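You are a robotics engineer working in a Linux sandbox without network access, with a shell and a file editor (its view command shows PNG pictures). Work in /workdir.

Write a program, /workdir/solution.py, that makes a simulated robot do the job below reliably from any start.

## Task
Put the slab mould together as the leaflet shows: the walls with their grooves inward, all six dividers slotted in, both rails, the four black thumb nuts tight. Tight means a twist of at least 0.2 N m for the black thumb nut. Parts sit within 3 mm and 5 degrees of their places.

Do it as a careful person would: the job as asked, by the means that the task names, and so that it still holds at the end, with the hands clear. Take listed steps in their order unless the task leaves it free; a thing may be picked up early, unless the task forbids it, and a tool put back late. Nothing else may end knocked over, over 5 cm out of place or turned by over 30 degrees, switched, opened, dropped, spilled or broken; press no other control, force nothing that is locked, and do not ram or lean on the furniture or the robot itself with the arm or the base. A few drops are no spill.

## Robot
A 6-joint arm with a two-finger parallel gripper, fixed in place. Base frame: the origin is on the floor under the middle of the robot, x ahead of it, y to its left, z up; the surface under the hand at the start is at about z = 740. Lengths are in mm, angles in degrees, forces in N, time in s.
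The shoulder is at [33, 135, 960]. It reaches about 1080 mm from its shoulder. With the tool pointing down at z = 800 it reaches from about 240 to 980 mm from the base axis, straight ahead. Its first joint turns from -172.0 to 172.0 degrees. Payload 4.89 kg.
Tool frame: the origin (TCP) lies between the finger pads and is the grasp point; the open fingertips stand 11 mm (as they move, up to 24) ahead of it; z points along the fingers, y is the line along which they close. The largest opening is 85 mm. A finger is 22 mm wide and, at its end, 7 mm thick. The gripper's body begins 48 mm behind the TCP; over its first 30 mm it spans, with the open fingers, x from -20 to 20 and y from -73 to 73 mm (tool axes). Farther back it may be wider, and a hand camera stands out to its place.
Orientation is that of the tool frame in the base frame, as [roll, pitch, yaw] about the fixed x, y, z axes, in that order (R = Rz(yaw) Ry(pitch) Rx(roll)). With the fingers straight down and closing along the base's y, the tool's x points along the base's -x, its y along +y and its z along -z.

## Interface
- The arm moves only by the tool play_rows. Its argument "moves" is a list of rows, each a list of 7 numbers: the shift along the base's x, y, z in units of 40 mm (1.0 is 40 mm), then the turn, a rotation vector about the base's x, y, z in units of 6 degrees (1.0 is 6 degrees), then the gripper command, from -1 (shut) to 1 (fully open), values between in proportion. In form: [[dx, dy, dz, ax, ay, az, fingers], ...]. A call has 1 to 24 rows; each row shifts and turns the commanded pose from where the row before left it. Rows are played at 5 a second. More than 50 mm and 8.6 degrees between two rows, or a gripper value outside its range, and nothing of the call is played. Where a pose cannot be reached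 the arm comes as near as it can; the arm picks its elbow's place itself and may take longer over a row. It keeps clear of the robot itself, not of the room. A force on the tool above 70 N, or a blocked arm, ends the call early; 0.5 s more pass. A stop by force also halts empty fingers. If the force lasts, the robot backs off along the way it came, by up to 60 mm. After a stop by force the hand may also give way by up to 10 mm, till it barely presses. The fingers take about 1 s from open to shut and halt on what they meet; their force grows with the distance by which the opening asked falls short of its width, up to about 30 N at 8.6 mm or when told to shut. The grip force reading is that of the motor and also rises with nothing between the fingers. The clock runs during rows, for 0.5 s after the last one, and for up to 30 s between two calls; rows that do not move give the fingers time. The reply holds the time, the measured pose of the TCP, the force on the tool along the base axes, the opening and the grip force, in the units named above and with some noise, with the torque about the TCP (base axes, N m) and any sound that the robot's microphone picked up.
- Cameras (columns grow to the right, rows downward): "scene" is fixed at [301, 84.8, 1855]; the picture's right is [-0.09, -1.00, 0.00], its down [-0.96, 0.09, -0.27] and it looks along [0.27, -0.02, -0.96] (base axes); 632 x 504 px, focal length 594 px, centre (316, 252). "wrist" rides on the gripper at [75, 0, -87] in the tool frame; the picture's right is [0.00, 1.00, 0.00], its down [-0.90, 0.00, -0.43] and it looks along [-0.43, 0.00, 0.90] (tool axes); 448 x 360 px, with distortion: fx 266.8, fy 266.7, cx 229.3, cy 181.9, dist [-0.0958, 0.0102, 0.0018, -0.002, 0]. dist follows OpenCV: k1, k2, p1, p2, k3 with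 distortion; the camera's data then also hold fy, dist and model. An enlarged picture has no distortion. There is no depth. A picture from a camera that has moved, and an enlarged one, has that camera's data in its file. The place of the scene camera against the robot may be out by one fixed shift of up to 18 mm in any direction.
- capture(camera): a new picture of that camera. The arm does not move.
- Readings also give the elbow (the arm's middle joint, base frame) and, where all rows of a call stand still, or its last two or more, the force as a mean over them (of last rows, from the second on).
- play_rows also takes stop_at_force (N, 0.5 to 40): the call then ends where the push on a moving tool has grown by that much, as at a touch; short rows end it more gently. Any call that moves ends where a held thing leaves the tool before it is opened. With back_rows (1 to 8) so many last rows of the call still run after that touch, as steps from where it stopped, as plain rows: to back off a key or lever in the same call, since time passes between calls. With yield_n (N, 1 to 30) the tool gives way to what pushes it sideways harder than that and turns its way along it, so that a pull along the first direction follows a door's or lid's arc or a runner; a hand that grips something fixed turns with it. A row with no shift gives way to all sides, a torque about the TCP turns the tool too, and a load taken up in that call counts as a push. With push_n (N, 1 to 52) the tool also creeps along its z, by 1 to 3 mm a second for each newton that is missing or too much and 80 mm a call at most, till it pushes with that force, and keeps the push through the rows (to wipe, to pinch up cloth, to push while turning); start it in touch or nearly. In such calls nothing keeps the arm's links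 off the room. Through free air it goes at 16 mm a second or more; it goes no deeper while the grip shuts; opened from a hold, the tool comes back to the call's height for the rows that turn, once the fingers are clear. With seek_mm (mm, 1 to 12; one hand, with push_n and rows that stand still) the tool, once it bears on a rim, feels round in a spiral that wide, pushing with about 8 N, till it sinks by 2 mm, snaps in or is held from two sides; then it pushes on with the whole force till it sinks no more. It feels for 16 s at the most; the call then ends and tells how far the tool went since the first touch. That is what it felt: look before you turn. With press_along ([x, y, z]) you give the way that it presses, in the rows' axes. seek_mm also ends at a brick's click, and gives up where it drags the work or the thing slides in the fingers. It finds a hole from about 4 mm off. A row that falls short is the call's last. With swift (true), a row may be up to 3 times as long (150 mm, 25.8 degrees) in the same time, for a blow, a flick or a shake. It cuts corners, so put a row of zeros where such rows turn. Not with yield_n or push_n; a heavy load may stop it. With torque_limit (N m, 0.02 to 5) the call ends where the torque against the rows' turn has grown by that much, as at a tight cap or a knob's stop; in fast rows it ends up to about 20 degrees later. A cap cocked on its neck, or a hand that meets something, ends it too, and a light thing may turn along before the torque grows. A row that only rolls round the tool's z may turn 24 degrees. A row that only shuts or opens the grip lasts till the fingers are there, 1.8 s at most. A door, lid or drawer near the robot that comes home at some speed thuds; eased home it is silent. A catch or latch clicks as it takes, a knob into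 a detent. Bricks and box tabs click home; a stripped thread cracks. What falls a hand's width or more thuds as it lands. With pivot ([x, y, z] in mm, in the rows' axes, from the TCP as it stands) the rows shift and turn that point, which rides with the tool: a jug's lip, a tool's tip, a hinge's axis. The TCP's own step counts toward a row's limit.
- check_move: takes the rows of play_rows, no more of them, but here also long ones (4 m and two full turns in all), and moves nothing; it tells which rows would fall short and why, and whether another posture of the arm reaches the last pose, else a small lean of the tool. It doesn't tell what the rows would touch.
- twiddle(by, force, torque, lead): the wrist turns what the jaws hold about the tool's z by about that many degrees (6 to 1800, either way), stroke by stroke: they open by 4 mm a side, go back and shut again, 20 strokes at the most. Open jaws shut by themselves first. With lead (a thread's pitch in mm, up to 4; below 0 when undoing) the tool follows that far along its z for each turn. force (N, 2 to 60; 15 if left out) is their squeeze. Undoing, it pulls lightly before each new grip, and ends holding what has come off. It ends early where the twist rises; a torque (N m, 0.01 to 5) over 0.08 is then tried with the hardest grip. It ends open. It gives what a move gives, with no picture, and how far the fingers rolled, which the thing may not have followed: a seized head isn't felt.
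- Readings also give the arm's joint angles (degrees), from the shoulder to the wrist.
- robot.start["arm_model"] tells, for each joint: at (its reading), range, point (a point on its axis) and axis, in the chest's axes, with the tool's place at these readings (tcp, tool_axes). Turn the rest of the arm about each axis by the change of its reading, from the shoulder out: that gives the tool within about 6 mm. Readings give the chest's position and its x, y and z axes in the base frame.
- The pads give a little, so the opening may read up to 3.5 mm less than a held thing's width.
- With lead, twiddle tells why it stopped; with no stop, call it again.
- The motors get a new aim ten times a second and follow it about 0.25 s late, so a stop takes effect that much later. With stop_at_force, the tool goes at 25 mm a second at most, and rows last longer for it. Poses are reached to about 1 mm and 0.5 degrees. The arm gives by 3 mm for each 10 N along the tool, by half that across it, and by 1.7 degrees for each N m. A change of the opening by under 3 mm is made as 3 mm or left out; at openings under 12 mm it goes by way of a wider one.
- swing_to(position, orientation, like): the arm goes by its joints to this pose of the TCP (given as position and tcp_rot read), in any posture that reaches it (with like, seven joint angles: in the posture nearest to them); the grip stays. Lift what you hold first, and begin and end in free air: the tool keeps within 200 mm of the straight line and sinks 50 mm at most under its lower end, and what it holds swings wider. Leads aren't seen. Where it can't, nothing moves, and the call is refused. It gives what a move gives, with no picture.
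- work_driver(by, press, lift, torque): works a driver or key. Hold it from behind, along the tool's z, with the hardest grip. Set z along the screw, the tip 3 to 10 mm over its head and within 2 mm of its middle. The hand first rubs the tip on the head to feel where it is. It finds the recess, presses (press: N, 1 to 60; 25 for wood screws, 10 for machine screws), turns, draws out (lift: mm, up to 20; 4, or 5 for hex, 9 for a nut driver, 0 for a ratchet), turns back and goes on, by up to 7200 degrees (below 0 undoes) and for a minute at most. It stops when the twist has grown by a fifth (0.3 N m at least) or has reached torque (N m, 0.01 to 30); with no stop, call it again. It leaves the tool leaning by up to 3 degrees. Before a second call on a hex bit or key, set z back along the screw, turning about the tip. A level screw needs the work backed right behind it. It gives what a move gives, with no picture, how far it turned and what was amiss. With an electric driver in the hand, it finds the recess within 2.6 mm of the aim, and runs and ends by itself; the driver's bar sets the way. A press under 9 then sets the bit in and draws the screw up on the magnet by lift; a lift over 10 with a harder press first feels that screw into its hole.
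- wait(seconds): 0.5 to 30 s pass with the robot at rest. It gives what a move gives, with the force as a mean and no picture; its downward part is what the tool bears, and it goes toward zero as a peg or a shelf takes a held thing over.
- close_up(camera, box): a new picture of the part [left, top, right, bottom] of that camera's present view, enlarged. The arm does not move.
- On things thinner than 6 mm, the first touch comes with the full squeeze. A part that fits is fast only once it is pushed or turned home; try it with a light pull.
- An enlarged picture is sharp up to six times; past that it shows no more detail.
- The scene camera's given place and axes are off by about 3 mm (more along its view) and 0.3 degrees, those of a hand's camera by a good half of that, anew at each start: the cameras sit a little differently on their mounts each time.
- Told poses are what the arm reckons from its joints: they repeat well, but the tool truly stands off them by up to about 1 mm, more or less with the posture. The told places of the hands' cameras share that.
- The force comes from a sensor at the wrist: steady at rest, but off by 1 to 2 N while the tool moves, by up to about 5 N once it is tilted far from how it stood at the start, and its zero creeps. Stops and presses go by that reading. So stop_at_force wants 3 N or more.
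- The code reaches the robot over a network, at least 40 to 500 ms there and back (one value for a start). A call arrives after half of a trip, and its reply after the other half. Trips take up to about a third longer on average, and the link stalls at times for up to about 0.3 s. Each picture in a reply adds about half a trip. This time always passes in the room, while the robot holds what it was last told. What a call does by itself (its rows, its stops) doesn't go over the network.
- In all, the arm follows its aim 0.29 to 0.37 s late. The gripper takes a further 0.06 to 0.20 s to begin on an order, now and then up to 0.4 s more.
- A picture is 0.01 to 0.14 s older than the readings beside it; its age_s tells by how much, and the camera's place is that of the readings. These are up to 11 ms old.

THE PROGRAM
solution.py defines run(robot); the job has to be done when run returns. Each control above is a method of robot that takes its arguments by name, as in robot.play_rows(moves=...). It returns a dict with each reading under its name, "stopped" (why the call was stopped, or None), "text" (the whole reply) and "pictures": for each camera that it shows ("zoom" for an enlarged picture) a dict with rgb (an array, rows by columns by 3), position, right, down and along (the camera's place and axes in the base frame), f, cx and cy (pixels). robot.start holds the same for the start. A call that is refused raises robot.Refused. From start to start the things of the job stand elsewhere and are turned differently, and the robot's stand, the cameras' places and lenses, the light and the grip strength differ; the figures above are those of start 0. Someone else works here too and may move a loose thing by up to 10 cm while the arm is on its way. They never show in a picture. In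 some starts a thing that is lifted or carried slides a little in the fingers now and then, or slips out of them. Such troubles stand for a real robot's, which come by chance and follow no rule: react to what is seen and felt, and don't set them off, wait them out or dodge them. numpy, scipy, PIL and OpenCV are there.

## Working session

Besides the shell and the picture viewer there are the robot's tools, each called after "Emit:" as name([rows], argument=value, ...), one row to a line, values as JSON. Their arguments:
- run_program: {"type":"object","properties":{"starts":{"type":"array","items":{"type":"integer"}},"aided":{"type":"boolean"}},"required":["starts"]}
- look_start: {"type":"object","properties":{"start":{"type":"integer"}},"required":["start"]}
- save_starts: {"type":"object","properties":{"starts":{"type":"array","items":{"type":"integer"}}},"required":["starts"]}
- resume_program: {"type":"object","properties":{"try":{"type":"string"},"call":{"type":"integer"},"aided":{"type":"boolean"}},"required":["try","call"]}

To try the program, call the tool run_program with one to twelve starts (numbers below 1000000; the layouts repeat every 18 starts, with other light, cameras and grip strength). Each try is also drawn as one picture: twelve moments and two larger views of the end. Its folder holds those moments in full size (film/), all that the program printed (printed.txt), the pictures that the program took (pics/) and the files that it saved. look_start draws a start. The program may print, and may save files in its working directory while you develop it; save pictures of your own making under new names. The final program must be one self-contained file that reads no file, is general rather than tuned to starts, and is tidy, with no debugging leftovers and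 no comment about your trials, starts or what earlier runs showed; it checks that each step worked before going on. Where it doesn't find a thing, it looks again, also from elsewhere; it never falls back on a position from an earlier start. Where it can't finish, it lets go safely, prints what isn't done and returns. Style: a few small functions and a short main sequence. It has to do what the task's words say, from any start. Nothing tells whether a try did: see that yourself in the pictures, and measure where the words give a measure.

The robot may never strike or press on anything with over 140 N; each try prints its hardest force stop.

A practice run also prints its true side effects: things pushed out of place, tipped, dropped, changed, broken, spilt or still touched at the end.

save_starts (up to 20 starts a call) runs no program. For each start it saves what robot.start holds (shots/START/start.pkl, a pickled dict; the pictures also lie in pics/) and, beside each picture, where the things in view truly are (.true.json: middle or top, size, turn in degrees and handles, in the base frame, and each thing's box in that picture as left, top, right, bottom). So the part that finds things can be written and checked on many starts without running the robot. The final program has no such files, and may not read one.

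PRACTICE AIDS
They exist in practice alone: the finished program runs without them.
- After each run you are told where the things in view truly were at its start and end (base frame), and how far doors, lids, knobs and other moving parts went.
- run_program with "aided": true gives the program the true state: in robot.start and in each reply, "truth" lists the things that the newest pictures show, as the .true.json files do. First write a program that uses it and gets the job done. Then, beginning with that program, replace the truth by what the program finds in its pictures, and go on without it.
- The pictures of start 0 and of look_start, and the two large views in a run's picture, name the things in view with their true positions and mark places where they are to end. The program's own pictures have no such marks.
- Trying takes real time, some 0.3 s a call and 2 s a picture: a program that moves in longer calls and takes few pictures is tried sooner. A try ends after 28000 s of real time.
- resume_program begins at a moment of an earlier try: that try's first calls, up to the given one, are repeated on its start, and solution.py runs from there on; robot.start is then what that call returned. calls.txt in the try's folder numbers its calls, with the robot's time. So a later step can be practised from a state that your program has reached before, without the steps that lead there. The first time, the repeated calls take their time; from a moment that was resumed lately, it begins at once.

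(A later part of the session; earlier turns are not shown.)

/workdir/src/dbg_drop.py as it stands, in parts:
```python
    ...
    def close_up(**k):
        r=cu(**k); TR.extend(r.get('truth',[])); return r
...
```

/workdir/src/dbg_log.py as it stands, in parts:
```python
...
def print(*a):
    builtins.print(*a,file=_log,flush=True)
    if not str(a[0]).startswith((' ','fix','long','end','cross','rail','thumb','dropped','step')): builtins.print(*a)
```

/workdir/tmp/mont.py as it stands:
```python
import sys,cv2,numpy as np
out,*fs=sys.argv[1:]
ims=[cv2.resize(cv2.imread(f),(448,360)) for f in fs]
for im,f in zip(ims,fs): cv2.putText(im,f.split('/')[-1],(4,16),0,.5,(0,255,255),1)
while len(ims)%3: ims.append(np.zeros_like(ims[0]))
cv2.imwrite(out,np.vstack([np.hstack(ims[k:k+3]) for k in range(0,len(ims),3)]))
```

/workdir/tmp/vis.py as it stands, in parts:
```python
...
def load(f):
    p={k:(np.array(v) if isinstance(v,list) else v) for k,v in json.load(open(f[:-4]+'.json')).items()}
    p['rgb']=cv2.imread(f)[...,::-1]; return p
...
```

Emit:
resume_program(try="044_start216", call=759, aided=true)

```text
start 216: the program ran to its end; ended at 1148 s after 5 calls; force stops 0; side effects: none; picture: runs/045_start216/film.png
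truly, at the start (base frame, mm): slab mould base middle [625.0, 46.0, 784.0], turned 91.0 degrees; long wall middle [472.0, 322.0, 762.0], turned -90.0 degrees; end wall middle [741.0, -272.0, 762.0], turned -69.0 degrees; long divider middle [615.0, -293.0, 769.0], turned -103.0 degrees; clamp rail middle [710.0, 315.0, 756.0], turned -75.0 degrees; long wall middle [586.0, 364.0, 762.0], turned 83.0 degrees; end wall middle [911.0, -232.0, 762.0], turned -50.0 degrees; long divider middle [648.0, -301.0, 769.0], turned -103.0 degrees; clamp rail middle [763.0, 329.0, 756.0], turned -75.0 degrees; cross divider middle [482.0, -263.0, 769.0], turned -103.0 degrees; cross divider middle [515.0, -271.0, 769.0], turned -103.0 degrees; cross divider middle [548.0, -278.0, 769.0], turned -103.0 degrees; cross divider middle [581.0, -286.0, 769.0], turned -103.0 degrees; black thumb nut middle [849.0, 460.0, 748.0], turned -30.0 degrees; black thumb nut middle [813.0, 533.0, 748.0], turned 155.0 degrees; black thumb nut middle [845.0, 287.0, 748.0], turned 120.0 degrees
truly, at the end (base frame, mm): slab mould base middle [625.0, 46.0, 784.0], turned 91.0 degrees; long wall middle [534.0, 45.0, 782.0], turned 91.0 degrees; end wall middle [624.0, 162.0, 782.0], turned 1.0 degrees; long divider middle [598.0, 46.0, 782.0], turned -89.0 degrees; clamp rail middle [623.0, 161.0, 809.0], turned -179.0 degrees; long wall middle [716.0, 47.0, 782.0], turned -89.0 degrees; end wall middle [627.0, -70.0, 782.0], turned -179.0 degrees; long divider middle [652.0, 46.0, 782.0], turned -89.0 degrees; clamp rail middle [626.0, -70.0, 809.0], turned -179.0 degrees; cross divider middle [626.0, -20.0, 782.0], turned 0.0 degrees; cross divider middle [625.0, 112.0, 782.0], turned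 0.0 degrees; cross divider middle [625.0, 68.0, 782.0], turned 0.0 degrees; cross divider middle [625.0, 23.0, 782.0], turned 0.0 degrees; black thumb nut middle [849.0, 460.0, 748.0], turned -30.0 degrees; black thumb nut middle [813.0, 533.0, 748.0], turned 155.0 degrees; black thumb nut middle [720.0, -69.0, 822.0], turned -59.0 degrees
clock: 1020.7
position: [719.5, -68.6, 845.7]
tcp_rot: [-179.9, -0.1, 165.8]
force: [0.4, 0.4, 2.2]
torque: [-0.14, -0.05, -0.01]
grip_width: 25.3
grasp_force: 23.2
joint angles: [-17.6, 33.0, 0.0, 92.7, 125.6, 90.1, -3.4]
elbow: [282.9, -63.0, 1317.1]
joints allow a turn about the tool's z of: [170.0, -170.0]
chest position: [-0.1, 0.1, 960.1]
chest axes: [[1.0, 0.0, 0.0], [0.0, 1.0, 0.0], [0.0, 0.0, 1.0]]
stopped in row 3: the force on the tool changed by as much as was asked; the commanded pose now lies on the row's line, as far along as the tool got
clock: 1085.2
position: [719.8, -68.4, 844.1]
tcp_rot: [179.5, 0.2, 15.8]
force: [0.0, 0.6, 0.4]
mean force: [0.13, 0.33, 0.45]
torque: [-0.08, 0.0, -0.01]
grip_width: 38.4
grasp_force: 0.0
joint angles: [-17.4, 33.1, 0.0, 92.8, 126.0, 90.6, 146.8]
elbow: [283.9, -63.0, 1316.0]
chest position: [-0.1, 0.1, 960.1]
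chest axes: [[1.0, 0.0, 0.0], [0.0, 1.0, 0.0], [0.0, 0.0, 1.0]]
fingers rolled: 1050.0
strokes: 7
clock: 1148.1
position: [719.6, -68.8, 842.4]
tcp_rot: [-179.9, 0.6, 15.8]
force: [0.5, 0.3, 0.5]
mean force: [0.46, 0.29, 0.53]
torque: [-0.02, 0.07, -0.01]
grip_width: 38.4
grasp_force: 0.1
joint angles: [-17.5, 33.4, 0.0, 92.4, 125.3, 90.2, 146.6]
elbow: [284.9, -64.0, 1315.0]
chest position: [-0.1, 0.1, 960.1]
chest axes: [[1.0, 0.0, 0.0], [0.0, 1.0, 0.0], [0.0, 0.0, 1.0]]
fingers rolled: 900.0
strokes: 6
```

View /workdir/tmp/m.png

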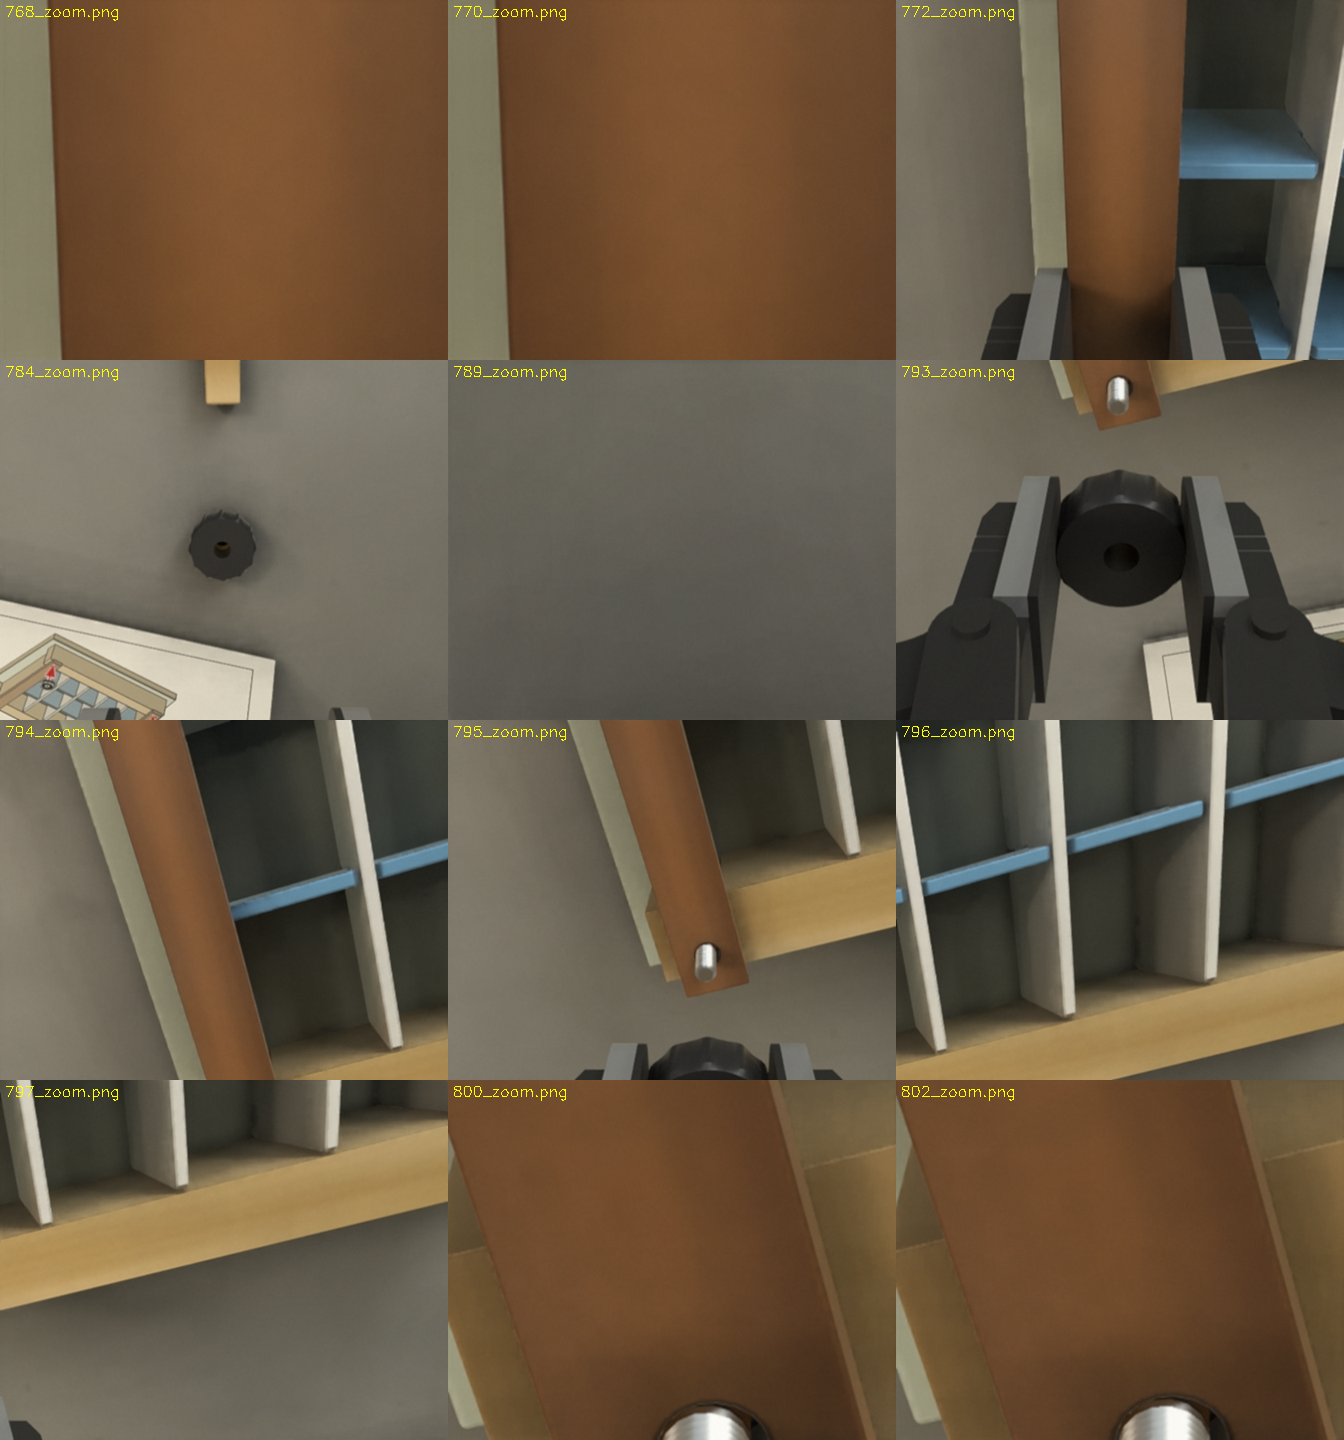

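```bash
cd /workdir; cat > solution.py <<'E'
import numpy as np, cv2
def run(robot):
    r=robot.start
    def show(r): print(' | '.join(l for l in r['text'].split('\n') if not l.startswith(('joint angles','elbow','chest'))))
    show(r)
    for k in range(3):
        r=robot.twiddle(by=1800,lead=1.0,torque=0.35)
        show(r)
        robot.close_up(camera='wrist',box=[150,170,310,300])
E
python3 tmp/mont.py tmp/m.png runs/044_start216/pics/{809,839,841,843,845,848,850,852,854,861}_zoom.png runs/044_start216/film/{09,10}*.png
```

```text
(no output)
```

Emit:
resume_program(try="044_start216", call=765, aided=true)

```text
start 216: the program ran to its end; ended at 1415 s after 6 calls; force stops 0; side effects: none; picture: runs/046_start216/film.png
truly, at the start (base frame, mm): slab mould base middle [625.0, 46.0, 784.0], turned 91.0 degrees; long wall middle [472.0, 322.0, 762.0], turned -90.0 degrees; end wall middle [741.0, -272.0, 762.0], turned -69.0 degrees; long divider middle [615.0, -293.0, 769.0], turned -103.0 degrees; clamp rail middle [710.0, 315.0, 756.0], turned -75.0 degrees; long wall middle [586.0, 364.0, 762.0], turned 83.0 degrees; end wall middle [911.0, -232.0, 762.0], turned -50.0 degrees; long divider middle [648.0, -301.0, 769.0], turned -103.0 degrees; clamp rail middle [763.0, 329.0, 756.0], turned -75.0 degrees; cross divider middle [482.0, -263.0, 769.0], turned -103.0 degrees; cross divider middle [515.0, -271.0, 769.0], turned -103.0 degrees; cross divider middle [548.0, -278.0, 769.0], turned -103.0 degrees; cross divider middle [581.0, -286.0, 769.0], turned -103.0 degrees; black thumb nut middle [849.0, 460.0, 748.0], turned -30.0 degrees; black thumb nut middle [813.0, 533.0, 748.0], turned 155.0 degrees; black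 thumb nut middle [845.0, 287.0, 748.0], turned 120.0 degrees
truly, at the end (base frame, mm): slab mould base middle [625.0, 46.0, 784.0], turned 91.0 degrees; long wall middle [533.0, 45.0, 782.0], turned 91.0 degrees; end wall middle [624.0, 162.0, 782.0], turned 1.0 degrees; long divider middle [598.0, 46.0, 782.0], turned -89.0 degrees; clamp rail middle [624.0, 161.0, 809.0], turned -179.0 degrees; long wall middle [716.0, 47.0, 782.0], turned -89.0 degrees; long divider middle [652.0, 46.0, 782.0], turned -89.0 degrees; clamp rail middle [626.0, -70.0, 809.0], turned -179.0 degrees; cross divider middle [626.0, -20.0, 782.0], turned 0.0 degrees; cross divider middle [625.0, 112.0, 782.0], turned 0.0 degrees; cross divider middle [625.0, 68.0, 782.0], turned 0.0 degrees; cross divider middle [625.0, 23.0, 782.0], turned 0.0 degrees; black thumb nut middle [849.0, 460.0, 748.0], turned -30.0 degrees; black thumb nut middle [813.0, 533.0, 748.0], turned 155.0 degrees; black thumb nut middle [719.0, -69.0, 822.0], turned 53.0 degrees; black thumb nut middle [749.0, 493.0, 748.0], turned 47.0 degrees
clock: 1233.8 | position: [719.8, -67.6, 845.2] | tcp_rot: [180.0, 0.1, 165.3] | force: [0.0, 0.2, 1.0] | mean force: [0.07, 0.18, 1.03] | torque: [-0.02, 0.0, -0.01] | grip_width: 38.4 | grasp_force: 0.1 | joints allow a turn about the tool's z of: [170.0, -170.0]
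clock: 1301.0 | position: [719.5, -68.9, 844.9] | tcp_rot: [-179.8, 0.4, 133.0] | force: [0.2, -0.5, 1.0] | mean force: [0.19, -0.51, 0.87] | torque: [0.08, 0.02, -0.01] | grip_width: 38.4 | grasp_force: 0.0 | fingers rolled: 633.0 | strokes: 7
clock: 1343.5 | position: [719.3, -68.6, 845.0] | tcp_rot: [-179.6, 0.7, 127.1] | force: [0.6, 0.3, 0.9] | mean force: [0.7, 0.19, 0.57] | torque: [-0.02, 0.08, -0.01] | grip_width: 38.9 | grasp_force: 0.1 | fingers rolled: 366.0 | strokes: 5 | stopped: the twist at the wrist rose to the torque asked for
clock: 1414.9 | position: [719.5, -68.1, 844.3] | tcp_rot: [178.8, 0.4, 8.3] | force: [0.4, 0.4, 0.1] | mean force: [0.15, 0.59, 0.21] | torque: [-0.04, 0.06, -0.02] | grip_width: 38.4 | grasp_force: 0.0 | fingers rolled: 840.0 | strokes: 8
```

View /workdir/tmp/m.png

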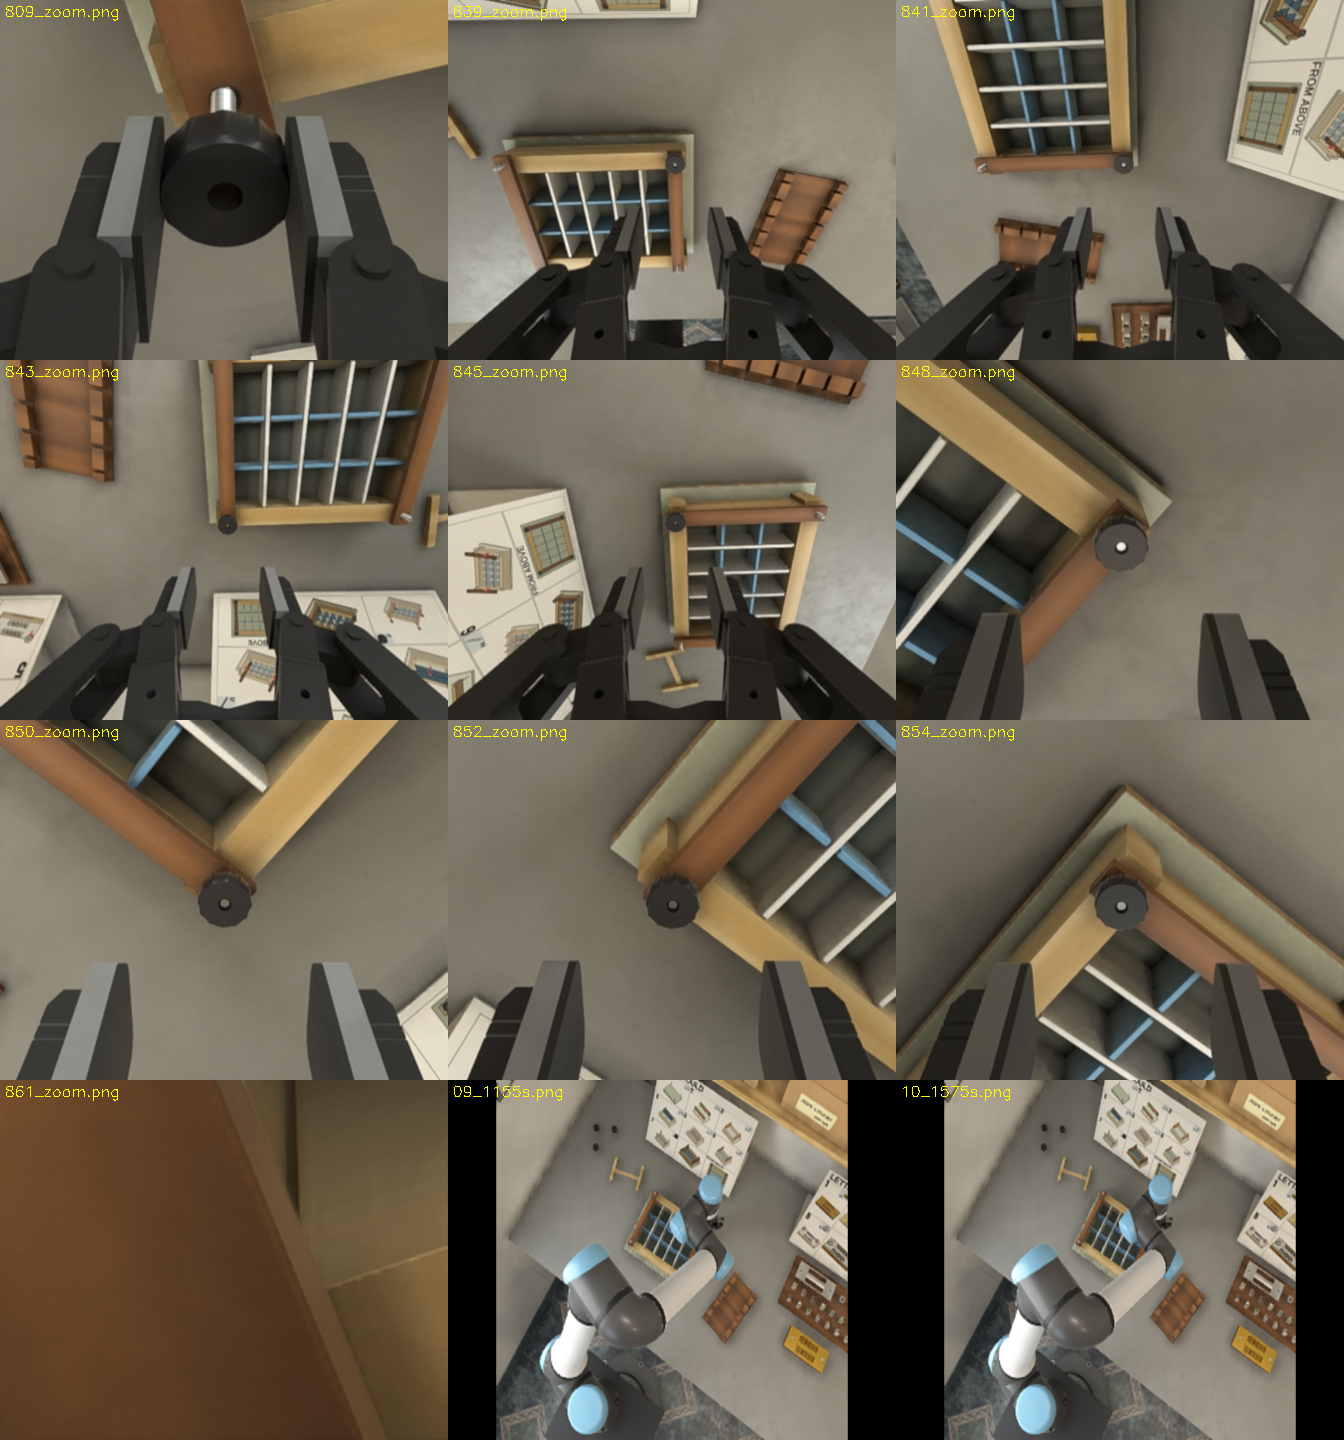

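```bash
cd /workdir; cat > solution.py <<'E'
import numpy as np, cv2
def run(robot):
    r=robot.start
    def show(r): print(' | '.join(l for l in r['text'].split('\n') if not l.startswith(('joint','elbow','chest'))))
    g=38.4/42.5-1
    r=robot.play_rows(moves=[[0,0,-2.5/40,0,0,0,g]]+[[0,0,0,0,0,0,g]]*2)
    r=robot.play_rows(moves=[[0,0,0,0,0,0,-1]]*6); show(r)
    out=[]
    for k in range(40):
        r=robot.play_rows(moves=[[0,0,0,0,0,-0.25,-1]]+[[0,0,0,0,0,0,-1]]*2)
        out.append('%.1f:%.2f/%.1f'%(r['tcp_rot'][2],r['torque'][2],r['grip_width']))
    print(' '.join(out))
    r=robot.play_rows(moves=[[0,0,0,0,0,0,g]]*6)
    for f,t in ((60,0.35),(60,0.35),(60,0.3),(60,0.3),(15,0.28),(15,0.28),(15,0.25),(15,0.25)):
        r=robot.twiddle(by=300,lead=1.0,torque=t,force=f)
        print(f,t,r['clock'],r['position'],r['tcp_rot'],r.get('fingers rolled'),r.get('strokes'),r['stopped'])
E
```

```text
(no output)
```

Emit:
resume_program(try="044_start216", call=765, aided=true)

```text
start 216: the program ran to its end; ended at 1550 s after 51 calls; force stops 0; side effects: none; picture: runs/047_start216/film.png
truly, at the start (base frame, mm): slab mould base middle [625.0, 46.0, 784.0], turned 91.0 degrees; long wall middle [472.0, 322.0, 762.0], turned -90.0 degrees; end wall middle [741.0, -272.0, 762.0], turned -69.0 degrees; long divider middle [615.0, -293.0, 769.0], turned -103.0 degrees; clamp rail middle [710.0, 315.0, 756.0], turned -75.0 degrees; long wall middle [586.0, 364.0, 762.0], turned 83.0 degrees; end wall middle [911.0, -232.0, 762.0], turned -50.0 degrees; long divider middle [648.0, -301.0, 769.0], turned -103.0 degrees; clamp rail middle [763.0, 329.0, 756.0], turned -75.0 degrees; cross divider middle [482.0, -263.0, 769.0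], turned -103.0 degrees; cross divider middle [515.0, -271.0, 769.0], turned -103.0 degrees; cross divider middle [548.0, -278.0, 769.0], turned -103.0 degrees; cross divider middle [581.0, -286.0, 769.0], turned -103.0 degrees; black thumb nut middle [849.0, 460.0, 748.0], turned -30.0 degrees; black thumb nut middle [813.0, 533.0, 748.0], turned 155.0 degrees; black thumb nut middle [845.0, 287.0, 748.0], turned 120.0 degrees
truly, at the end (base frame, mm): slab mould base middle [625.0, 46.0, 784.0], turned 91.0 degrees; long wall middle [534.0, 45.0, 782.0], turned 91.0 degrees; end wall middle [624.0, 162.0, 782.0], turned 1.0 degrees; long divider middle [598.0, 46.0, 782.0], turned -89.0 degrees; clamp rail middle [624.0, 161.0, 809.0], turned -179.0 degrees; long wall middle [716.0, 47.0, 782.0], turned -89.0 degrees; end wall middle [627.0, -70.0, 782.0], turned -179.0 degrees; long divider middle [652.0, 46.0, 782.0], turned -89.0 degrees; clamp rail middle [626.0, -70.0, 809.0], turned -179.0 degrees; cross divider middle [626.0, -20.0, 782.0], turned 0.0 degrees; cross divider middle [625.0, 112.0, 782.0], turned 0.0 degrees; cross divider middle [625.0, 68.0, 782.0], turned 0.0 degrees; cross divider middle [625.0, 23.0, 782.0], turned 0.0 degrees; black thumb nut middle [849.0, 460.0, 748.0], turned -30.0 degrees; black thumb nut middle [813.0, 533.0, 748.0], turned 155.0 degrees; black thumb nut middle [720.0, -69.0, 822.0], turned 50.0 degrees
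clock: 1237.3 | position: [719.6, -68.7, 842.4] | tcp_rot: [-179.8, 0.1, 165.8] | force: [-0.6, -2.7, 1.5] | mean force: [-0.84, -1.61, 1.39] | torque: [-0.29, 0.09, 0.01] | grip_width: 25.3 | grasp_force: 22.9
164.7:0.18/25.3 163.0:0.19/25.5 161.6:0.22/25.5 159.8:0.15/25.5 158.5:0.21/25.5 156.7:0.19/25.5 155.5:0.13/26.0 154.0:0.16/26.0 152.3:0.06/26.0 150.9:0.11/26.0 149.2:0.11/26.0 147.8:0.06/26.0 146.4:0.12/26.0 144.8:0.05/26.0 143.4:0.03/25.5 141.6:0.06/25.5 140.1:0.03/25.5 138.5:0.00/25.5 137.2:0.03/25.3 135.8:0.13/25.3 134.5:0.14/25.3 132.7:0.18/25.3 131.5:0.21/25.3 129.7:0.21/25.5 128.6:0.21/25.5 126.8:0.16/25.5 125.6:0.14/25.5 123.7:0.12/26.0 122.4:0.16/26.0 121.1:0.16/26.0 119.1:0.10/26.0 117.8:0.14/26.0 116.3:0.14/26.0 115.0:0.11/26.0 113.3:0.11/26.0 111.8:0.04/26.0 110.4:0.05/25.5 108.9:0.04/25.5 107.2:0.00/25.5 105.7:-0.01/25.3
60 0.35 1326.7 [719.6, -69.0, 842.9] [-179.9, 0.1, 45.2] 300.0 5 None
60 0.35 1367.8 [719.5, -68.0, 842.8] [-179.8, 0.1, 105.4] 300.0 4 None
60 0.3 1421.7 [718.7, -68.4, 843.0] [180.0, -0.6, 158.3] 300.0 6 None
60 0.3 1435.2 [718.8, -68.3, 843.0] [-180.0, -0.6, 154.8] 0.0 2 the twist at the wrist rose to the torque asked for
15 0.28 1474.2 [719.4, -68.9, 843.3] [-179.6, 0.4, 21.1] 300.0 6 None
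15 0.28 1495.6 [719.8, -68.8, 843.7] [179.7, -0.6, -175.8] 16.0 2 the twist at the wrist rose to the torque asked for
15 0.25 1507.8 [720.2, -68.9, 843.8] [179.8, -0.6, -177.7] 0.0 2 the twist at the wrist rose to the torque asked for
15 0.25 1550.1 [719.4, -69.0, 844.0] [-179.6, -0.1, 50.8] 300.0 6 None
```

```bash
cd /workdir; cat runs/044_start220/printed.txt; awk '$4!="close_up"' runs/044_start220/calls.txt | sed -n 1,140p | awk '{printf "%s:%s%s ", $1,$2,($4=="play_rows"?"":$4)}'; grep -n -i -E "stop|force" runs/044_start220/calls.txt | head
```

```text
long wall: the fingers met something
end wall: stopped in row 10: the held thing left the tool
The mould is together and its nuts are tight.
1:1.2 2:4.5 4:8.4 6:12.4 8:18.0 10:21.4 12:25.2 14:29.0 16:32.8 18:36.7 20:40.5 22:44.3 24:50.9 25:53.2 27:57.0 29:60.8 31:64.6 33:68.4 35:72.2 37:76.0 39:79.8 41:86.2 46:93.0 51:100.1 56:106.1 61:113.2 68:121.2 75:152.6 76:153.3check_move 77:153.8check_move 78:154.2check_move 79:154.7check_move 80:161.2 81:164.7 85:167.7check_move 86:168.1check_move 87:168.6check_move 88:169.0check_move 89:170.8 90:174.9 91:177.6 92:179.3 93:180.9 94:185.2 96:190.6 98:196.0 100:201.3 102:211.7 103:215.2 106:221.3 109:227.4 112:234.7 113:239.4 116:246.1 117:252.0 118:254.6 123:258.1check_move 124:258.5check_move 125:259.0check_move 126:259.4check_move 127:264.7 131:267.5check_move 132:268.0check_move 133:268.4check_move 134:268.9check_move 135:270.6 136:274.9 137:278.5 138:281.0 140:284.6 141:286.4 142:288.5 145:293.8 148:297.4 153:302.6 154:306.1 156:308.9 158:311.7 162:317.8 163:323.7 164:326.2 165:328.2 166:330.4 167:333.0 168:334.3 169:336.1 170:337.4 171:338.1check_move 172:338.5check_move 173:343.9 177:346.7check_move 178:347.1check_move 179:348.9 180:353.2 181:356.8 182:359.1 184:362.7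 185:364.4 186:366.6 189:373.3 192:376.8 197:381.0 198:383.5 200:386.3 202:389.1 204:391.9 206:394.7 210:400.9 211:403.0 212:428.1 213:431.7 214:433.6 215:435.8 216:438.4 217:439.7 218:441.4 219:442.8 220:447.5 225:456.5 228:459.8 229:463.9 230:467.5 231:470.0 233:473.6 234:475.4 235:478.6 236:479.9 237:485.2 239:490.6 241:496.1 243:501.5 245:510.7 246:515.3 248:520.7 250:526.1 252:531.5 254:540.4 255:542.9 256:544.7 257:549.4 
```

View /workdir/runs/044_start220/film.png

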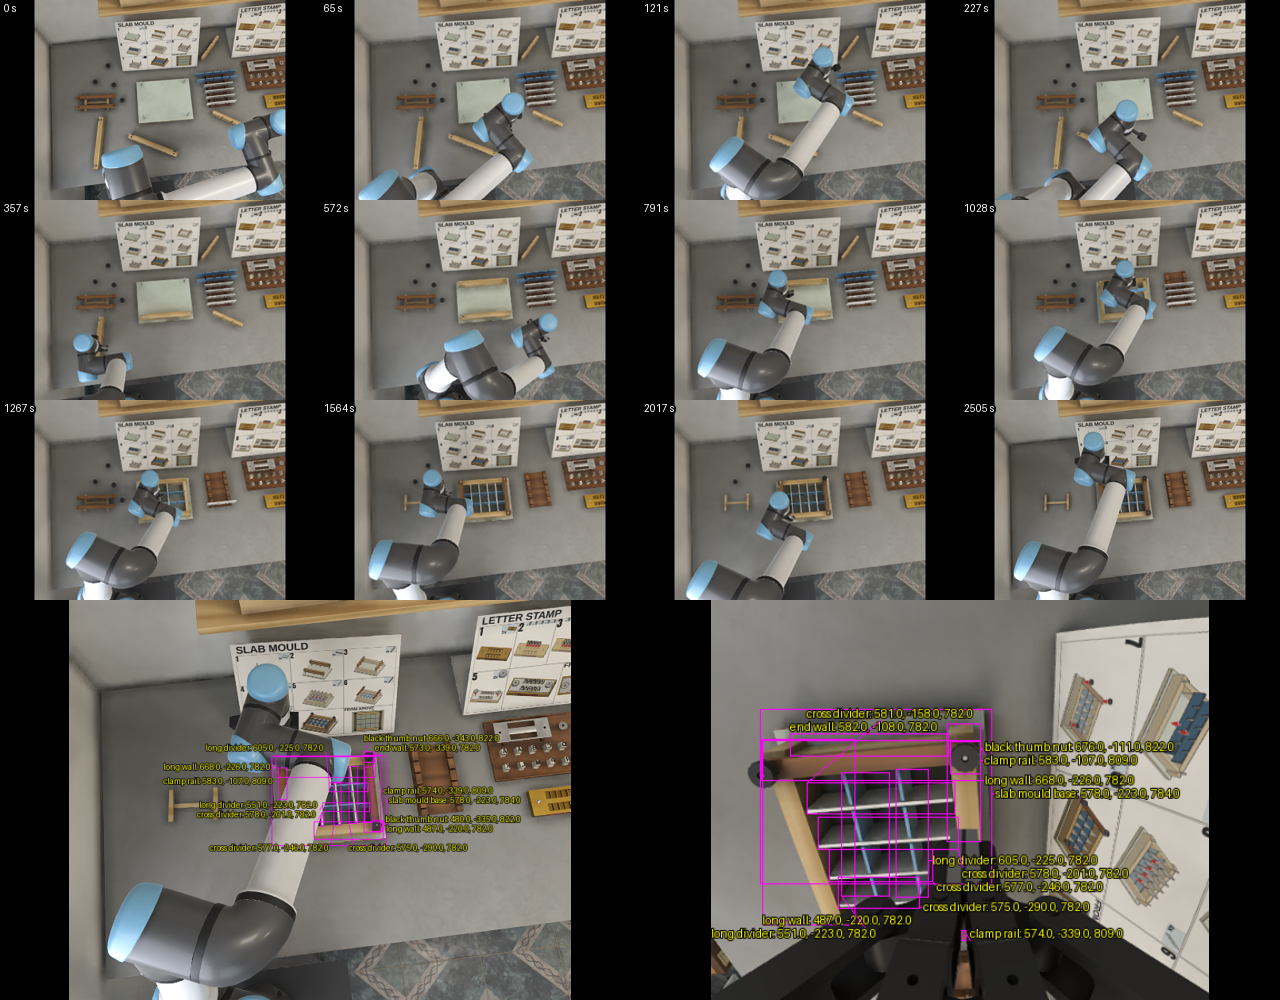

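```bash
cd /workdir; cat > solution.py <<'E'
import numpy as np, cv2
def run(robot):
    def nut():
        r=robot.close_up(camera='wrist',box=[150,170,310,300])
        for t in r['truth']:
            if 'nut' in t['name'] and t['middle'][2]>800: return t
    print(nut())
    def ang():
        t=nut(); return [v for k,v in t.items() if 'turn' in k][0] if t else None
    g=38.4/42.5-1
    r=robot.play_rows(moves=[[0,0,-2.5/40,0,0,0,g]]+[[0,0,0,0,0,0,g]]*2)
    r=robot.play_rows(moves=[[0,0,0,0,0,-1.4,g]]*12)
    r=robot.play_rows(moves=[[0,0,0,0,0,0,-1]]*6)
    for sign,n,step in ((1,30,0.5),(-1,60,1/3)):
        out=[]
        for k in range(n):
            r=robot.play_rows(moves=[[0,0,0,0,0,sign*step,-1]])
            out.append('%.0f/%s:%.2f'%(r['tcp_rot'][2],ang(),r['torque'][2]))
        print(' '.join(out))
    r=robot.play_rows(moves=[[0,0,0,0,0,0,g]]*6)
    for f,t in ((15,0.25),(15,0.3),(15,0.35),(60,0.35)):
        r=robot.twiddle(by=300,lead=1.0,torque=t,force=f)
        print(f,t,r['clock'],r['position'],r['tcp_rot'],r.get('fingers rolled'),r.get('strokes'),r['stopped'],ang())
E
```

```text
(no output)
```

Emit:
resume_program(try="044_start216", call=765, aided=true)

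```text
start 216: the program crashed; ended at 1234 s after 1 calls; force stops 0; side effects: none; picture: runs/048_start216/film.png
truly, at the start (base frame, mm): slab mould base middle [625.0, 46.0, 784.0], turned 91.0 degrees; long wall middle [472.0, 322.0, 762.0], turned -90.0 degrees; end wall middle [741.0, -272.0, 762.0], turned -69.0 degrees; long divider middle [615.0, -293.0, 769.0], turned -103.0 degrees; clamp rail middle [710.0, 315.0, 756.0], turned -75.0 degrees; long wall middle [586.0, 364.0, 762.0], turned 83.0 degrees; end wall middle [911.0, -232.0, 762.0], turned -50.0 degrees; long divider middle [648.0, -301.0, 769.0], turned -103.0 degrees; clamp rail middle [763.0, 329.0, 756.0], turned -75.0 degrees; cross divider middle [482.0, -263.0, 769.0], turned -103.0 degrees; cross divider middle [515.0, -271.0, 769.0], turned -103.0 degrees; cross divider middle [548.0, -278.0, 769.0], turned -103.0 degrees; cross divider middle [581.0, -286.0, 769.0], turned -103.0 degrees; black thumb nut middle [849.0, 460.0, 748.0], turned -30.0 degrees; black thumb nut middle [813.0, 533.0, 748.0], turned 155.0 degrees; black thumb nut middle [845.0, 287.0, 748.0], turned 120.0 degrees
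truly, at the end (base frame, mm): slab mould base middle [625.0, 46.0, 784.0], turned 91.0 degrees; long wall middle [533.0, 45.0, 782.0], turned 91.0 degrees; end wall middle [624.0, 162.0, 782.0], turned 1.0 degrees; long divider middle [598.0, 46.0, 782.0], turned -89.0 degrees; clamp rail middle [623.0, 161.0, 809.0], turned -179.0 degrees; long wall middle [716.0, 47.0, 782.0], turned -89.0 degrees; end wall middle [627.0, -70.0, 782.0], turned -179.0 degrees; long divider middle [652.0, 46.0, 782.0], turned -89.0 degrees; clamp rail middle [626.0, -70.0, 809.0], turned -179.0 degrees; cross divider middle [626.0, -20.0, 782.0], turned 0.0 degrees; cross divider middle [625.0, 112.0, 782.0], turned 0.0 degrees; cross divider middle [625.0, 68.0, 782.0], turned 0.0 degrees; cross divider middle [625.0, 23.0, 782.0], turned 0.0 degrees; black thumb nut middle [849.0, 460.0, 748.0], turned -30.0 degrees; black thumb nut middle [813.0, 533.0, 748.0], turned 155.0 degrees; black thumb nut middle [720.0, -69.0, 822.0], turned 62.0 degrees
Traceback (most recent call last):
  File "solution.py", line 7, in run
    print(nut())
          ~~~^^
  File "solution.py", line 6, in nut
    if 'nut' in t['name'] and t['middle'][2]>800: return t
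                              ~^^^^^^^^^^
KeyError: 'middle'
```

```bash
cd /workdir; cat src/dbg_truth.py | head -20; f=$(ls shots/4/pics/*.true.json | head -1); python3 -c "
import json,sys
d=json.load(open('$f'))
for t in (d if isinstance(d,list) else d.get('things',d)):
    if 'nut' in str(t): print(t); break
"
```

```text
NAMES={'long wall':LONG_WALL,'end wall':END_WALL,'long divider':LONG_DIVIDER,'cross divider':CROSS_DIVIDER,'clamp rail':RAIL,'black thumb nut':NUT}
def truth_survey(self):
    arm=self.arm
    arm.move(raised(arm.pose,1080-arm.pose[2,3]))
    arm.move(*arm.between(arm.pose,downward(130,-450,1080,110)))
    r=self.robot.capture(camera='scene')
    for t in r['truth']:
        c=t['centre']
        if t['name']=='slab mould base': self.base=pose(c[0],c[1],FLOOR,t['yaw'])
        elif t['name'] in NAMES: sh=NAMES[t['name']]; self.loose.append((sh,pose(c[0],c[1],sh.rest,t['yaw']+180)))
    self.boards=[pose(758,-218,740,-92.7)]
Job.survey=truth_survey
_ts=truth_survey
def ts2(self):
    _ts(self)
    if sum(s is NUT for s,_ in self.loose)<4: self.loose.append((NUT,pose(701,41,NUT.rest)))
Job.survey=ts2
{'name': 'black thumb nut', 'centre': [732.0, 139.0, 748.0], 'size': [26.0, 26.0, 16.0], 'yaw': -111.0, 'tilt': 0, 'foot_top_z': [740.0, 756.0], 'box': [159, 193, 171, 205]}
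```

```bash
cd /workdir; sed -i "s/t\['middle'\]/t['centre']/; s/\[v for k,v in t.items() if 'turn' in k\]\[0\]/int(t['yaw'])/" solution.py
```

```text
(no output)
```

Emit:
resume_program(try="044_start216", call=765, aided=true)

```text
start 216: the program ran to its end; ended at 1443 s after 193 calls; force stops 0; side effects: none; picture: runs/049_start216/film.png
truly, at the start (base frame, mm): slab mould base middle [625.0, 46.0, 784.0], turned 91.0 degrees; long wall middle [472.0, 322.0, 762.0], turned -90.0 degrees; end wall middle [741.0, -272.0, 762.0], turned -69.0 degrees; long divider middle [615.0, -293.0, 769.0], turned -103.0 degrees; clamp rail middle [710.0, 315.0, 756.0], turned -75.0 degrees; long wall middle [586.0, 364.0, 762.0], turned 83.0 degrees; end wall middle [911.0, -232.0, 762.0], turned -50.0 degrees; long divider middle [648.0, -301.0, 769.0], turned -103.0 degrees; clamp rail middle [763.0, 329.0, 756.0], turned -75.0 degrees; cross divider middle [482.0, -263.0, 769.0], turned -103.0 degrees; cross divider middle [515.0, -271.0, 769.0], turned -103.0 degrees; cross divider middle [548.0, -278.0, 769.0], turned -103.0 degrees; cross divider middle [581.0, -286.0, 769.0], turned -103.0 degrees; black thumb nut middle [849.0, 460.0, 748.0], turned -30.0 degrees; black thumb nut middle [813.0, 533.0, 748.0], turned 155.0 degrees; black thumb nut middle [845.0, 287.0, 748.0], turned 120.0 degrees
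truly, at the end (base frame, mm): slab mould base middle [625.0, 46.0, 784.0], turned 91.0 degrees; long wall middle [534.0, 45.0, 782.0], turned 91.0 degrees; end wall middle [624.0, 162.0, 782.0], turned 1.0 degrees; long divider middle [598.0, 46.0, 782.0], turned -89.0 degrees; clamp rail middle [624.0, 161.0, 809.0], turned -179.0 degrees; long wall middle [716.0, 47.0, 782.0], turned -89.0 degrees; end wall middle [627.0, -70.0, 782.0], turned -179.0 degrees; long divider middle [652.0, 46.0, 782.0], turned -89.0 degrees; clamp rail middle [626.0, -70.0, 809.0], turned -179.0 degrees; cross divider middle [626.0, -20.0, 782.0], turned 0.0 degrees; cross divider middle [625.0, 112.0, 782.0], turned 0.0 degrees; cross divider middle [625.0, 68.0, 782.0], turned 0.0 degrees; cross divider middle [625.0, 23.0, 782.0], turned 0.0 degrees; black thumb nut middle [849.0, 460.0, 748.0], turned -30.0 degrees; black thumb nut middle [813.0, 533.0, 748.0], turned 155.0 degrees; black thumb nut middle [719.0, -69.0, 822.0], turned 57.0 degrees
{'name': 'black thumb nut', 'centre': [720.0, -69.0, 822.0], 'size': [26.0, 26.0, 16.0], 'yaw': 62.0, 'tilt': 0, 'foot_top_z': [814.0, 830.0]}
68/62:-0.11 71/62:-0.11 74/62:-0.04 76/63:-0.15 79/63:-0.22 82/65:-0.24 85/68:-0.27 88/71:-0.22 91/74:-0.15 94/76:-0.19 97/79:-0.15 100/83:-0.14 104/86:-0.10 106/89:-0.08 110/92:-0.06 113/95:-0.08 116/98:-0.06 119/101:-0.04 122/104:-0.04 125/107:-0.05 128/110:-0.05 131/113:-0.04 134/116:-0.06 137/119:-0.03 140/122:-0.04 142/125:-0.03 146/128:-0.01 149/131:-0.02 152/134:-0.03 155/137:-0.02
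153/135:0.02 151/133:0.01 149/131:0.02 147/130:0.01 145/128:-0.02 143/126:0.01 141/124:0.01 139/122:0.00 137/120:0.01 135/118:0.01 133/116:0.04 131/114:0.03 129/112:0.03 127/110:0.04 125/108:0.01 123/106:0.03 121/104:0.04 119/102:0.02 117/100:0.06 115/98:0.04 113/96:0.06 111/94:0.08 109/92:0.05 107/91:0.07 105/89:0.08 103/87:0.07 101/85:0.09 99/83:0.15 97/81:0.15 95/80:0.14 93/78:0.15 91/76:0.17 89/75:0.22 87/73:0.21 85/72:0.26 83/70:0.25 81/69:0.27 79/67:0.25 77/66:0.33 75/65:0.22 73/65:0.23 71/65:0.21 69/65:0.19 67/64:0.17 65/64:0.16 63/64:0.13 61/64:0.14 59/64:0.10 57/64:0.09 55/64:0.08 53/64:0.01 51/64:0.14 49/64:0.17 47/64:0.24 45/63:0.29 43/63:0.29 41/63:0.18 39/62:0.20 37/62:0.18 35/62:0.18
15 0.25 1350.0 [720.4, -68.8, 843.2] [179.9, -0.2, -166.0] 20.0 2 the twist at the wrist rose to the torque asked for 62
15 0.3 1378.2 [719.2, -68.6, 843.3] [-179.9, -0.2, 162.2] 209.0 4 the twist at the wrist rose to the torque asked for 60
15 0.35 1407.8 [719.6, -68.9, 843.6] [-179.9, -0.1, 71.2] 272.0 4 the twist at the wrist rose to the torque asked for 59
60 0.35 1443.0 [719.4, -68.7, 843.7] [179.9, -0.2, 132.2] 300.0 3 None 57
```

```bash
cd /workdir; cat > solution.py <<'E'
def run(robot):
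    print(robot.start['text'])
E
awk '$4!="close_up"' runs/044_start220/calls.txt | sed -n 140,260p | awk '{printf "%s:%s%s ", $1,$2,($4=="play_rows"?"":$4)}'
```

```text
257:549.4 258:552.9 259:555.5 260:557.2 262:560.8 263:563.9 264:565.9 265:569.7 266:572.0 267:576.2 268:578.0 269:580.7 270:582.6 271:584.3 272:585.9 273:591.8 275:597.2 277:602.6 279:608.0 281:617.1 282:620.6 284:626.0 287:632.3 289:638.9 290:643.6 293:652.8 294:654.3 295:656.0 296:660.6 297:664.1 298:667.2 300:670.6 301:673.8 302:675.7 303:681.6 304:686.2 305:688.9 306:692.2 307:696.8 308:697.5check_move 309:698.0check_move 310:703.9 311:705.5 312:707.8 313:712.4 314:714.1 315:716.6 316:718.4 317:721.1 318:723.6 319:725.6 320:727.3 321:728.9 322:733.2 327:736.7check_move 328:737.2check_move 329:741.8 332:743.9check_move 333:744.3check_move 334:744.8check_move 335:745.2check_move 336:746.9 337:751.1 338:754.6 339:757.2 341:760.7 342:762.5 343:768.2 346:771.7 351:775.9 352:779.2 354:782.0 356:784.9 360:791.0 361:794.8 362:797.9 363:799.8 364:802.0 365:804.4 366:805.8 367:807.5 368:808.8 369:817.1 370:819.8 373:824.6 374:828.7 375:832.3 376:834.8 378:838.4 379:840.1 380:845.2 384:849.5 389:853.7 390:857.0 392:859.8 394:862.6 399:869.4 400:873.1 401:875.8 402:877.8 403:880.1 404:882.6 405:883.9 406:885.7 407:887.0 408:890.4 413:898.8 416:902.0 417:905.7 418:909.3 419:911.6 421:915.0 422:916.8 423:921.1 426:924.7 431:929.2 432:932.4 434:935.2 436:938.0 438:940.8 440:943.6 
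```

Emit:
resume_program(try="044_start220", call=212, aided=true)

```text
start 220: the program ran to its end; ended at 428 s after 0 calls; force stops 0; side effects: slab side is still touched; picture: runs/050_start220/film.png
truly, at the start (base frame, mm): slab mould base middle [578.0, -226.0, 784.0], turned -92.0 degrees; long wall middle [345.0, -136.0, 762.0], turned 62.0 degrees; end wall middle [435.0, -542.0, 762.0], turned -122.0 degrees; long divider middle [661.0, -527.0, 769.0], turned -91.0 degrees; clamp rail middle [587.0, 142.0, 756.0], turned -94.0 degrees; long wall middle [391.0, 137.0, 762.0], turned 170.0 degrees; end wall middle [851.0, -522.0, 762.0], turned 138.0 degrees; long divider middle [695.0, -527.0, 769.0], turned -91.0 degrees; clamp rail middle [641.0, 138.0, 756.0], turned -94.0 degrees; cross divider middle [525.0, -526.0, 769.0], turned -91.0 degrees; cross divider middle [559.0, -526.0, 769.0], turned -91.0 degrees; cross divider middle [593.0, -527.0, 769.0], turned -91.0 degrees; cross divider middle [627.0, -527.0, 769.0], turned -91.0 degrees; black thumb nut middle [732.0, 140.0, 748.0], turned -111.0 degrees; black thumb nut middle [820.0, 63.0, 748.0], turned -93.0 degrees; black thumb nut middle [608.0, 1.0, 748.0], turned -11.0 degrees
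truly, at the end (base frame, mm): slab mould base middle [579.0, -224.0, 784.0], turned -92.0 degrees; long wall middle [488.0, -221.0, 782.0], turned 88.0 degrees; end wall middle [435.0, -542.0, 762.0], turned -122.0 degrees; long divider middle [661.0, -527.0, 769.0], turned -91.0 degrees; clamp rail middle [587.0, 142.0, 756.0], turned -94.0 degrees; long wall middle [669.0, -227.0, 782.0], turned -92.0 degrees; end wall middle [851.0, -522.0, 762.0], turned 138.0 degrees; long divider middle [695.0, -527.0, 769.0], turned -91.0 degrees; clamp rail middle [641.0, 138.0, 756.0], turned -94.0 degrees; cross divider middle [525.0, -526.0, 769.0], turned -91.0 degrees; cross divider middle [559.0, -526.0, 769.0], turned -91.0 degrees; cross divider middle [593.0, -527.0, 769.0], turned -91.0 degrees; cross divider middle [627.0, -527.0, 769.0], turned -91.0 degrees; black thumb nut middle [732.0, 140.0, 748.0], turned -111.0 degrees; black thumb nut middle [820.0, 63.0, 748.0], turned -93.0 degrees; black thumb nut middle [608.0, 1.0, 748.0], turned -11.0 degrees
clock: 428.1
position: [667.8, -260.7, 799.1]
tcp_rot: [-179.8, -0.4, -92.1]
force: [-0.4, -7.7, 6.0]
mean force: [1.77, -0.5, 3.38]
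torque: [-0.13, 0.14, -0.31]
grip_width: 23.9
grasp_force: 41.2
joint angles: [-34.8, 36.6, 0.0, 95.0, 132.0, 90.2, -122.7]
elbow: [272.1, -139.2, 1301.1]
joints allow a turn about the tool's z of: [290.0, -50.0]
the tool went since the first touch: [1.4, 2.9, -0.5]
chest position: [-0.0, -0.2, 959.9]
chest axes: [[1.0, 0.0, 0.0002], [0.0, 1.0, 0.0002], [-0.0002, -0.0002, 1.0]]
```

Emit:
resume_program(try="044_start220", call=322, aided=true)

```text
start 220: the program ran to its end; ended at 729 s after 0 calls; force stops 3, the hardest at 70 N; side effects: none; picture: runs/051_start220/film.png
truly, at the start (base frame, mm): slab mould base middle [578.0, -226.0, 784.0], turned -92.0 degrees; long wall middle [345.0, -136.0, 762.0], turned 62.0 degrees; end wall middle [435.0, -542.0, 762.0], turned -122.0 degrees; long divider middle [661.0, -527.0, 769.0], turned -91.0 degrees; clamp rail middle [587.0, 142.0, 756.0], turned -94.0 degrees; long wall middle [391.0, 137.0, 762.0], turned 170.0 degrees; end wall middle [851.0, -522.0, 762.0], turned 138.0 degrees; long divider middle [695.0, -527.0, 769.0], turned -91.0 degrees; clamp rail middle [641.0, 138.0, 756.0], turned -94.0 degrees; cross divider middle [525.0, -526.0, 769.0], turned -91.0 degrees; cross divider middle [559.0, -526.0, 769.0], turned -91.0 degrees; cross divider middle [593.0, -527.0, 769.0], turned -91.0 degrees; cross divider middle [627.0, -527.0, 769.0], turned -91.0 degrees; black thumb nut middle [732.0, 140.0, 748.0], turned -111.0 degrees; black thumb nut middle [820.0, 63.0, 748.0], turned -93.0 degrees; black thumb nut middle [608.0, 1.0, 748.0], turned -11.0 degrees
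truly, at the end (base frame, mm): slab mould base middle [579.0, -224.0, 784.0], turned -92.0 degrees; long wall middle [488.0, -219.0, 782.0], turned 88.0 degrees; end wall middle [576.0, -278.0, 782.0], turned 134.0 degrees; long divider middle [661.0, -527.0, 769.0], turned -91.0 degrees; clamp rail middle [587.0, 142.0, 756.0], turned -94.0 degrees; long wall middle [669.0, -227.0, 782.0], turned -92.0 degrees; end wall middle [851.0, -522.0, 762.0], turned 138.0 degrees; long divider middle [695.0, -527.0, 769.0], turned -91.0 degrees; clamp rail middle [641.0, 138.0, 756.0], turned -94.0 degrees; cross divider middle [525.0, -526.0, 769.0], turned -91.0 degrees; cross divider middle [559.0, -526.0, 769.0], turned -91.0 degrees; cross divider middle [593.0, -527.0, 769.0], turned -91.0 degrees; cross divider middle [627.0, -527.0, 769.0], turned -91.0 degrees; black thumb nut middle [732.0, 140.0, 748.0], turned -111.0 degrees; black thumb nut middle [820.0, 63.0, 748.0], turned -93.0 degrees; black thumb nut middle [608.0, 1.0, 748.0], turned -11.0 degrees
clock: 728.7
position: [664.0, 32.3, 1134.8]
tcp_rot: [174.9, 1.3, -101.7]
force: [0.4, 0.2, 0.0]
mean force: [0.33, -0.24, -0.02]
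torque: [-0.04, 0.06, 0.0]
grip_width: 27.9
grasp_force: 0.2
joint angles: [-10.3, 16.2, 0.0, 71.3, 82.4, 88.5, -88.7]
elbow: [178.1, -14.2, 1368.1]
joints allow a turn about the tool's z of: [260.0, -80.0]
chest position: [0.2, -0.1, 959.9]
chest axes: [[1.0, 0.0, 0.0], [0.0, 1.0, 0.0], [0.0, 0.0, 1.0]]
stops so far: 3, the hardest at 70 N
```

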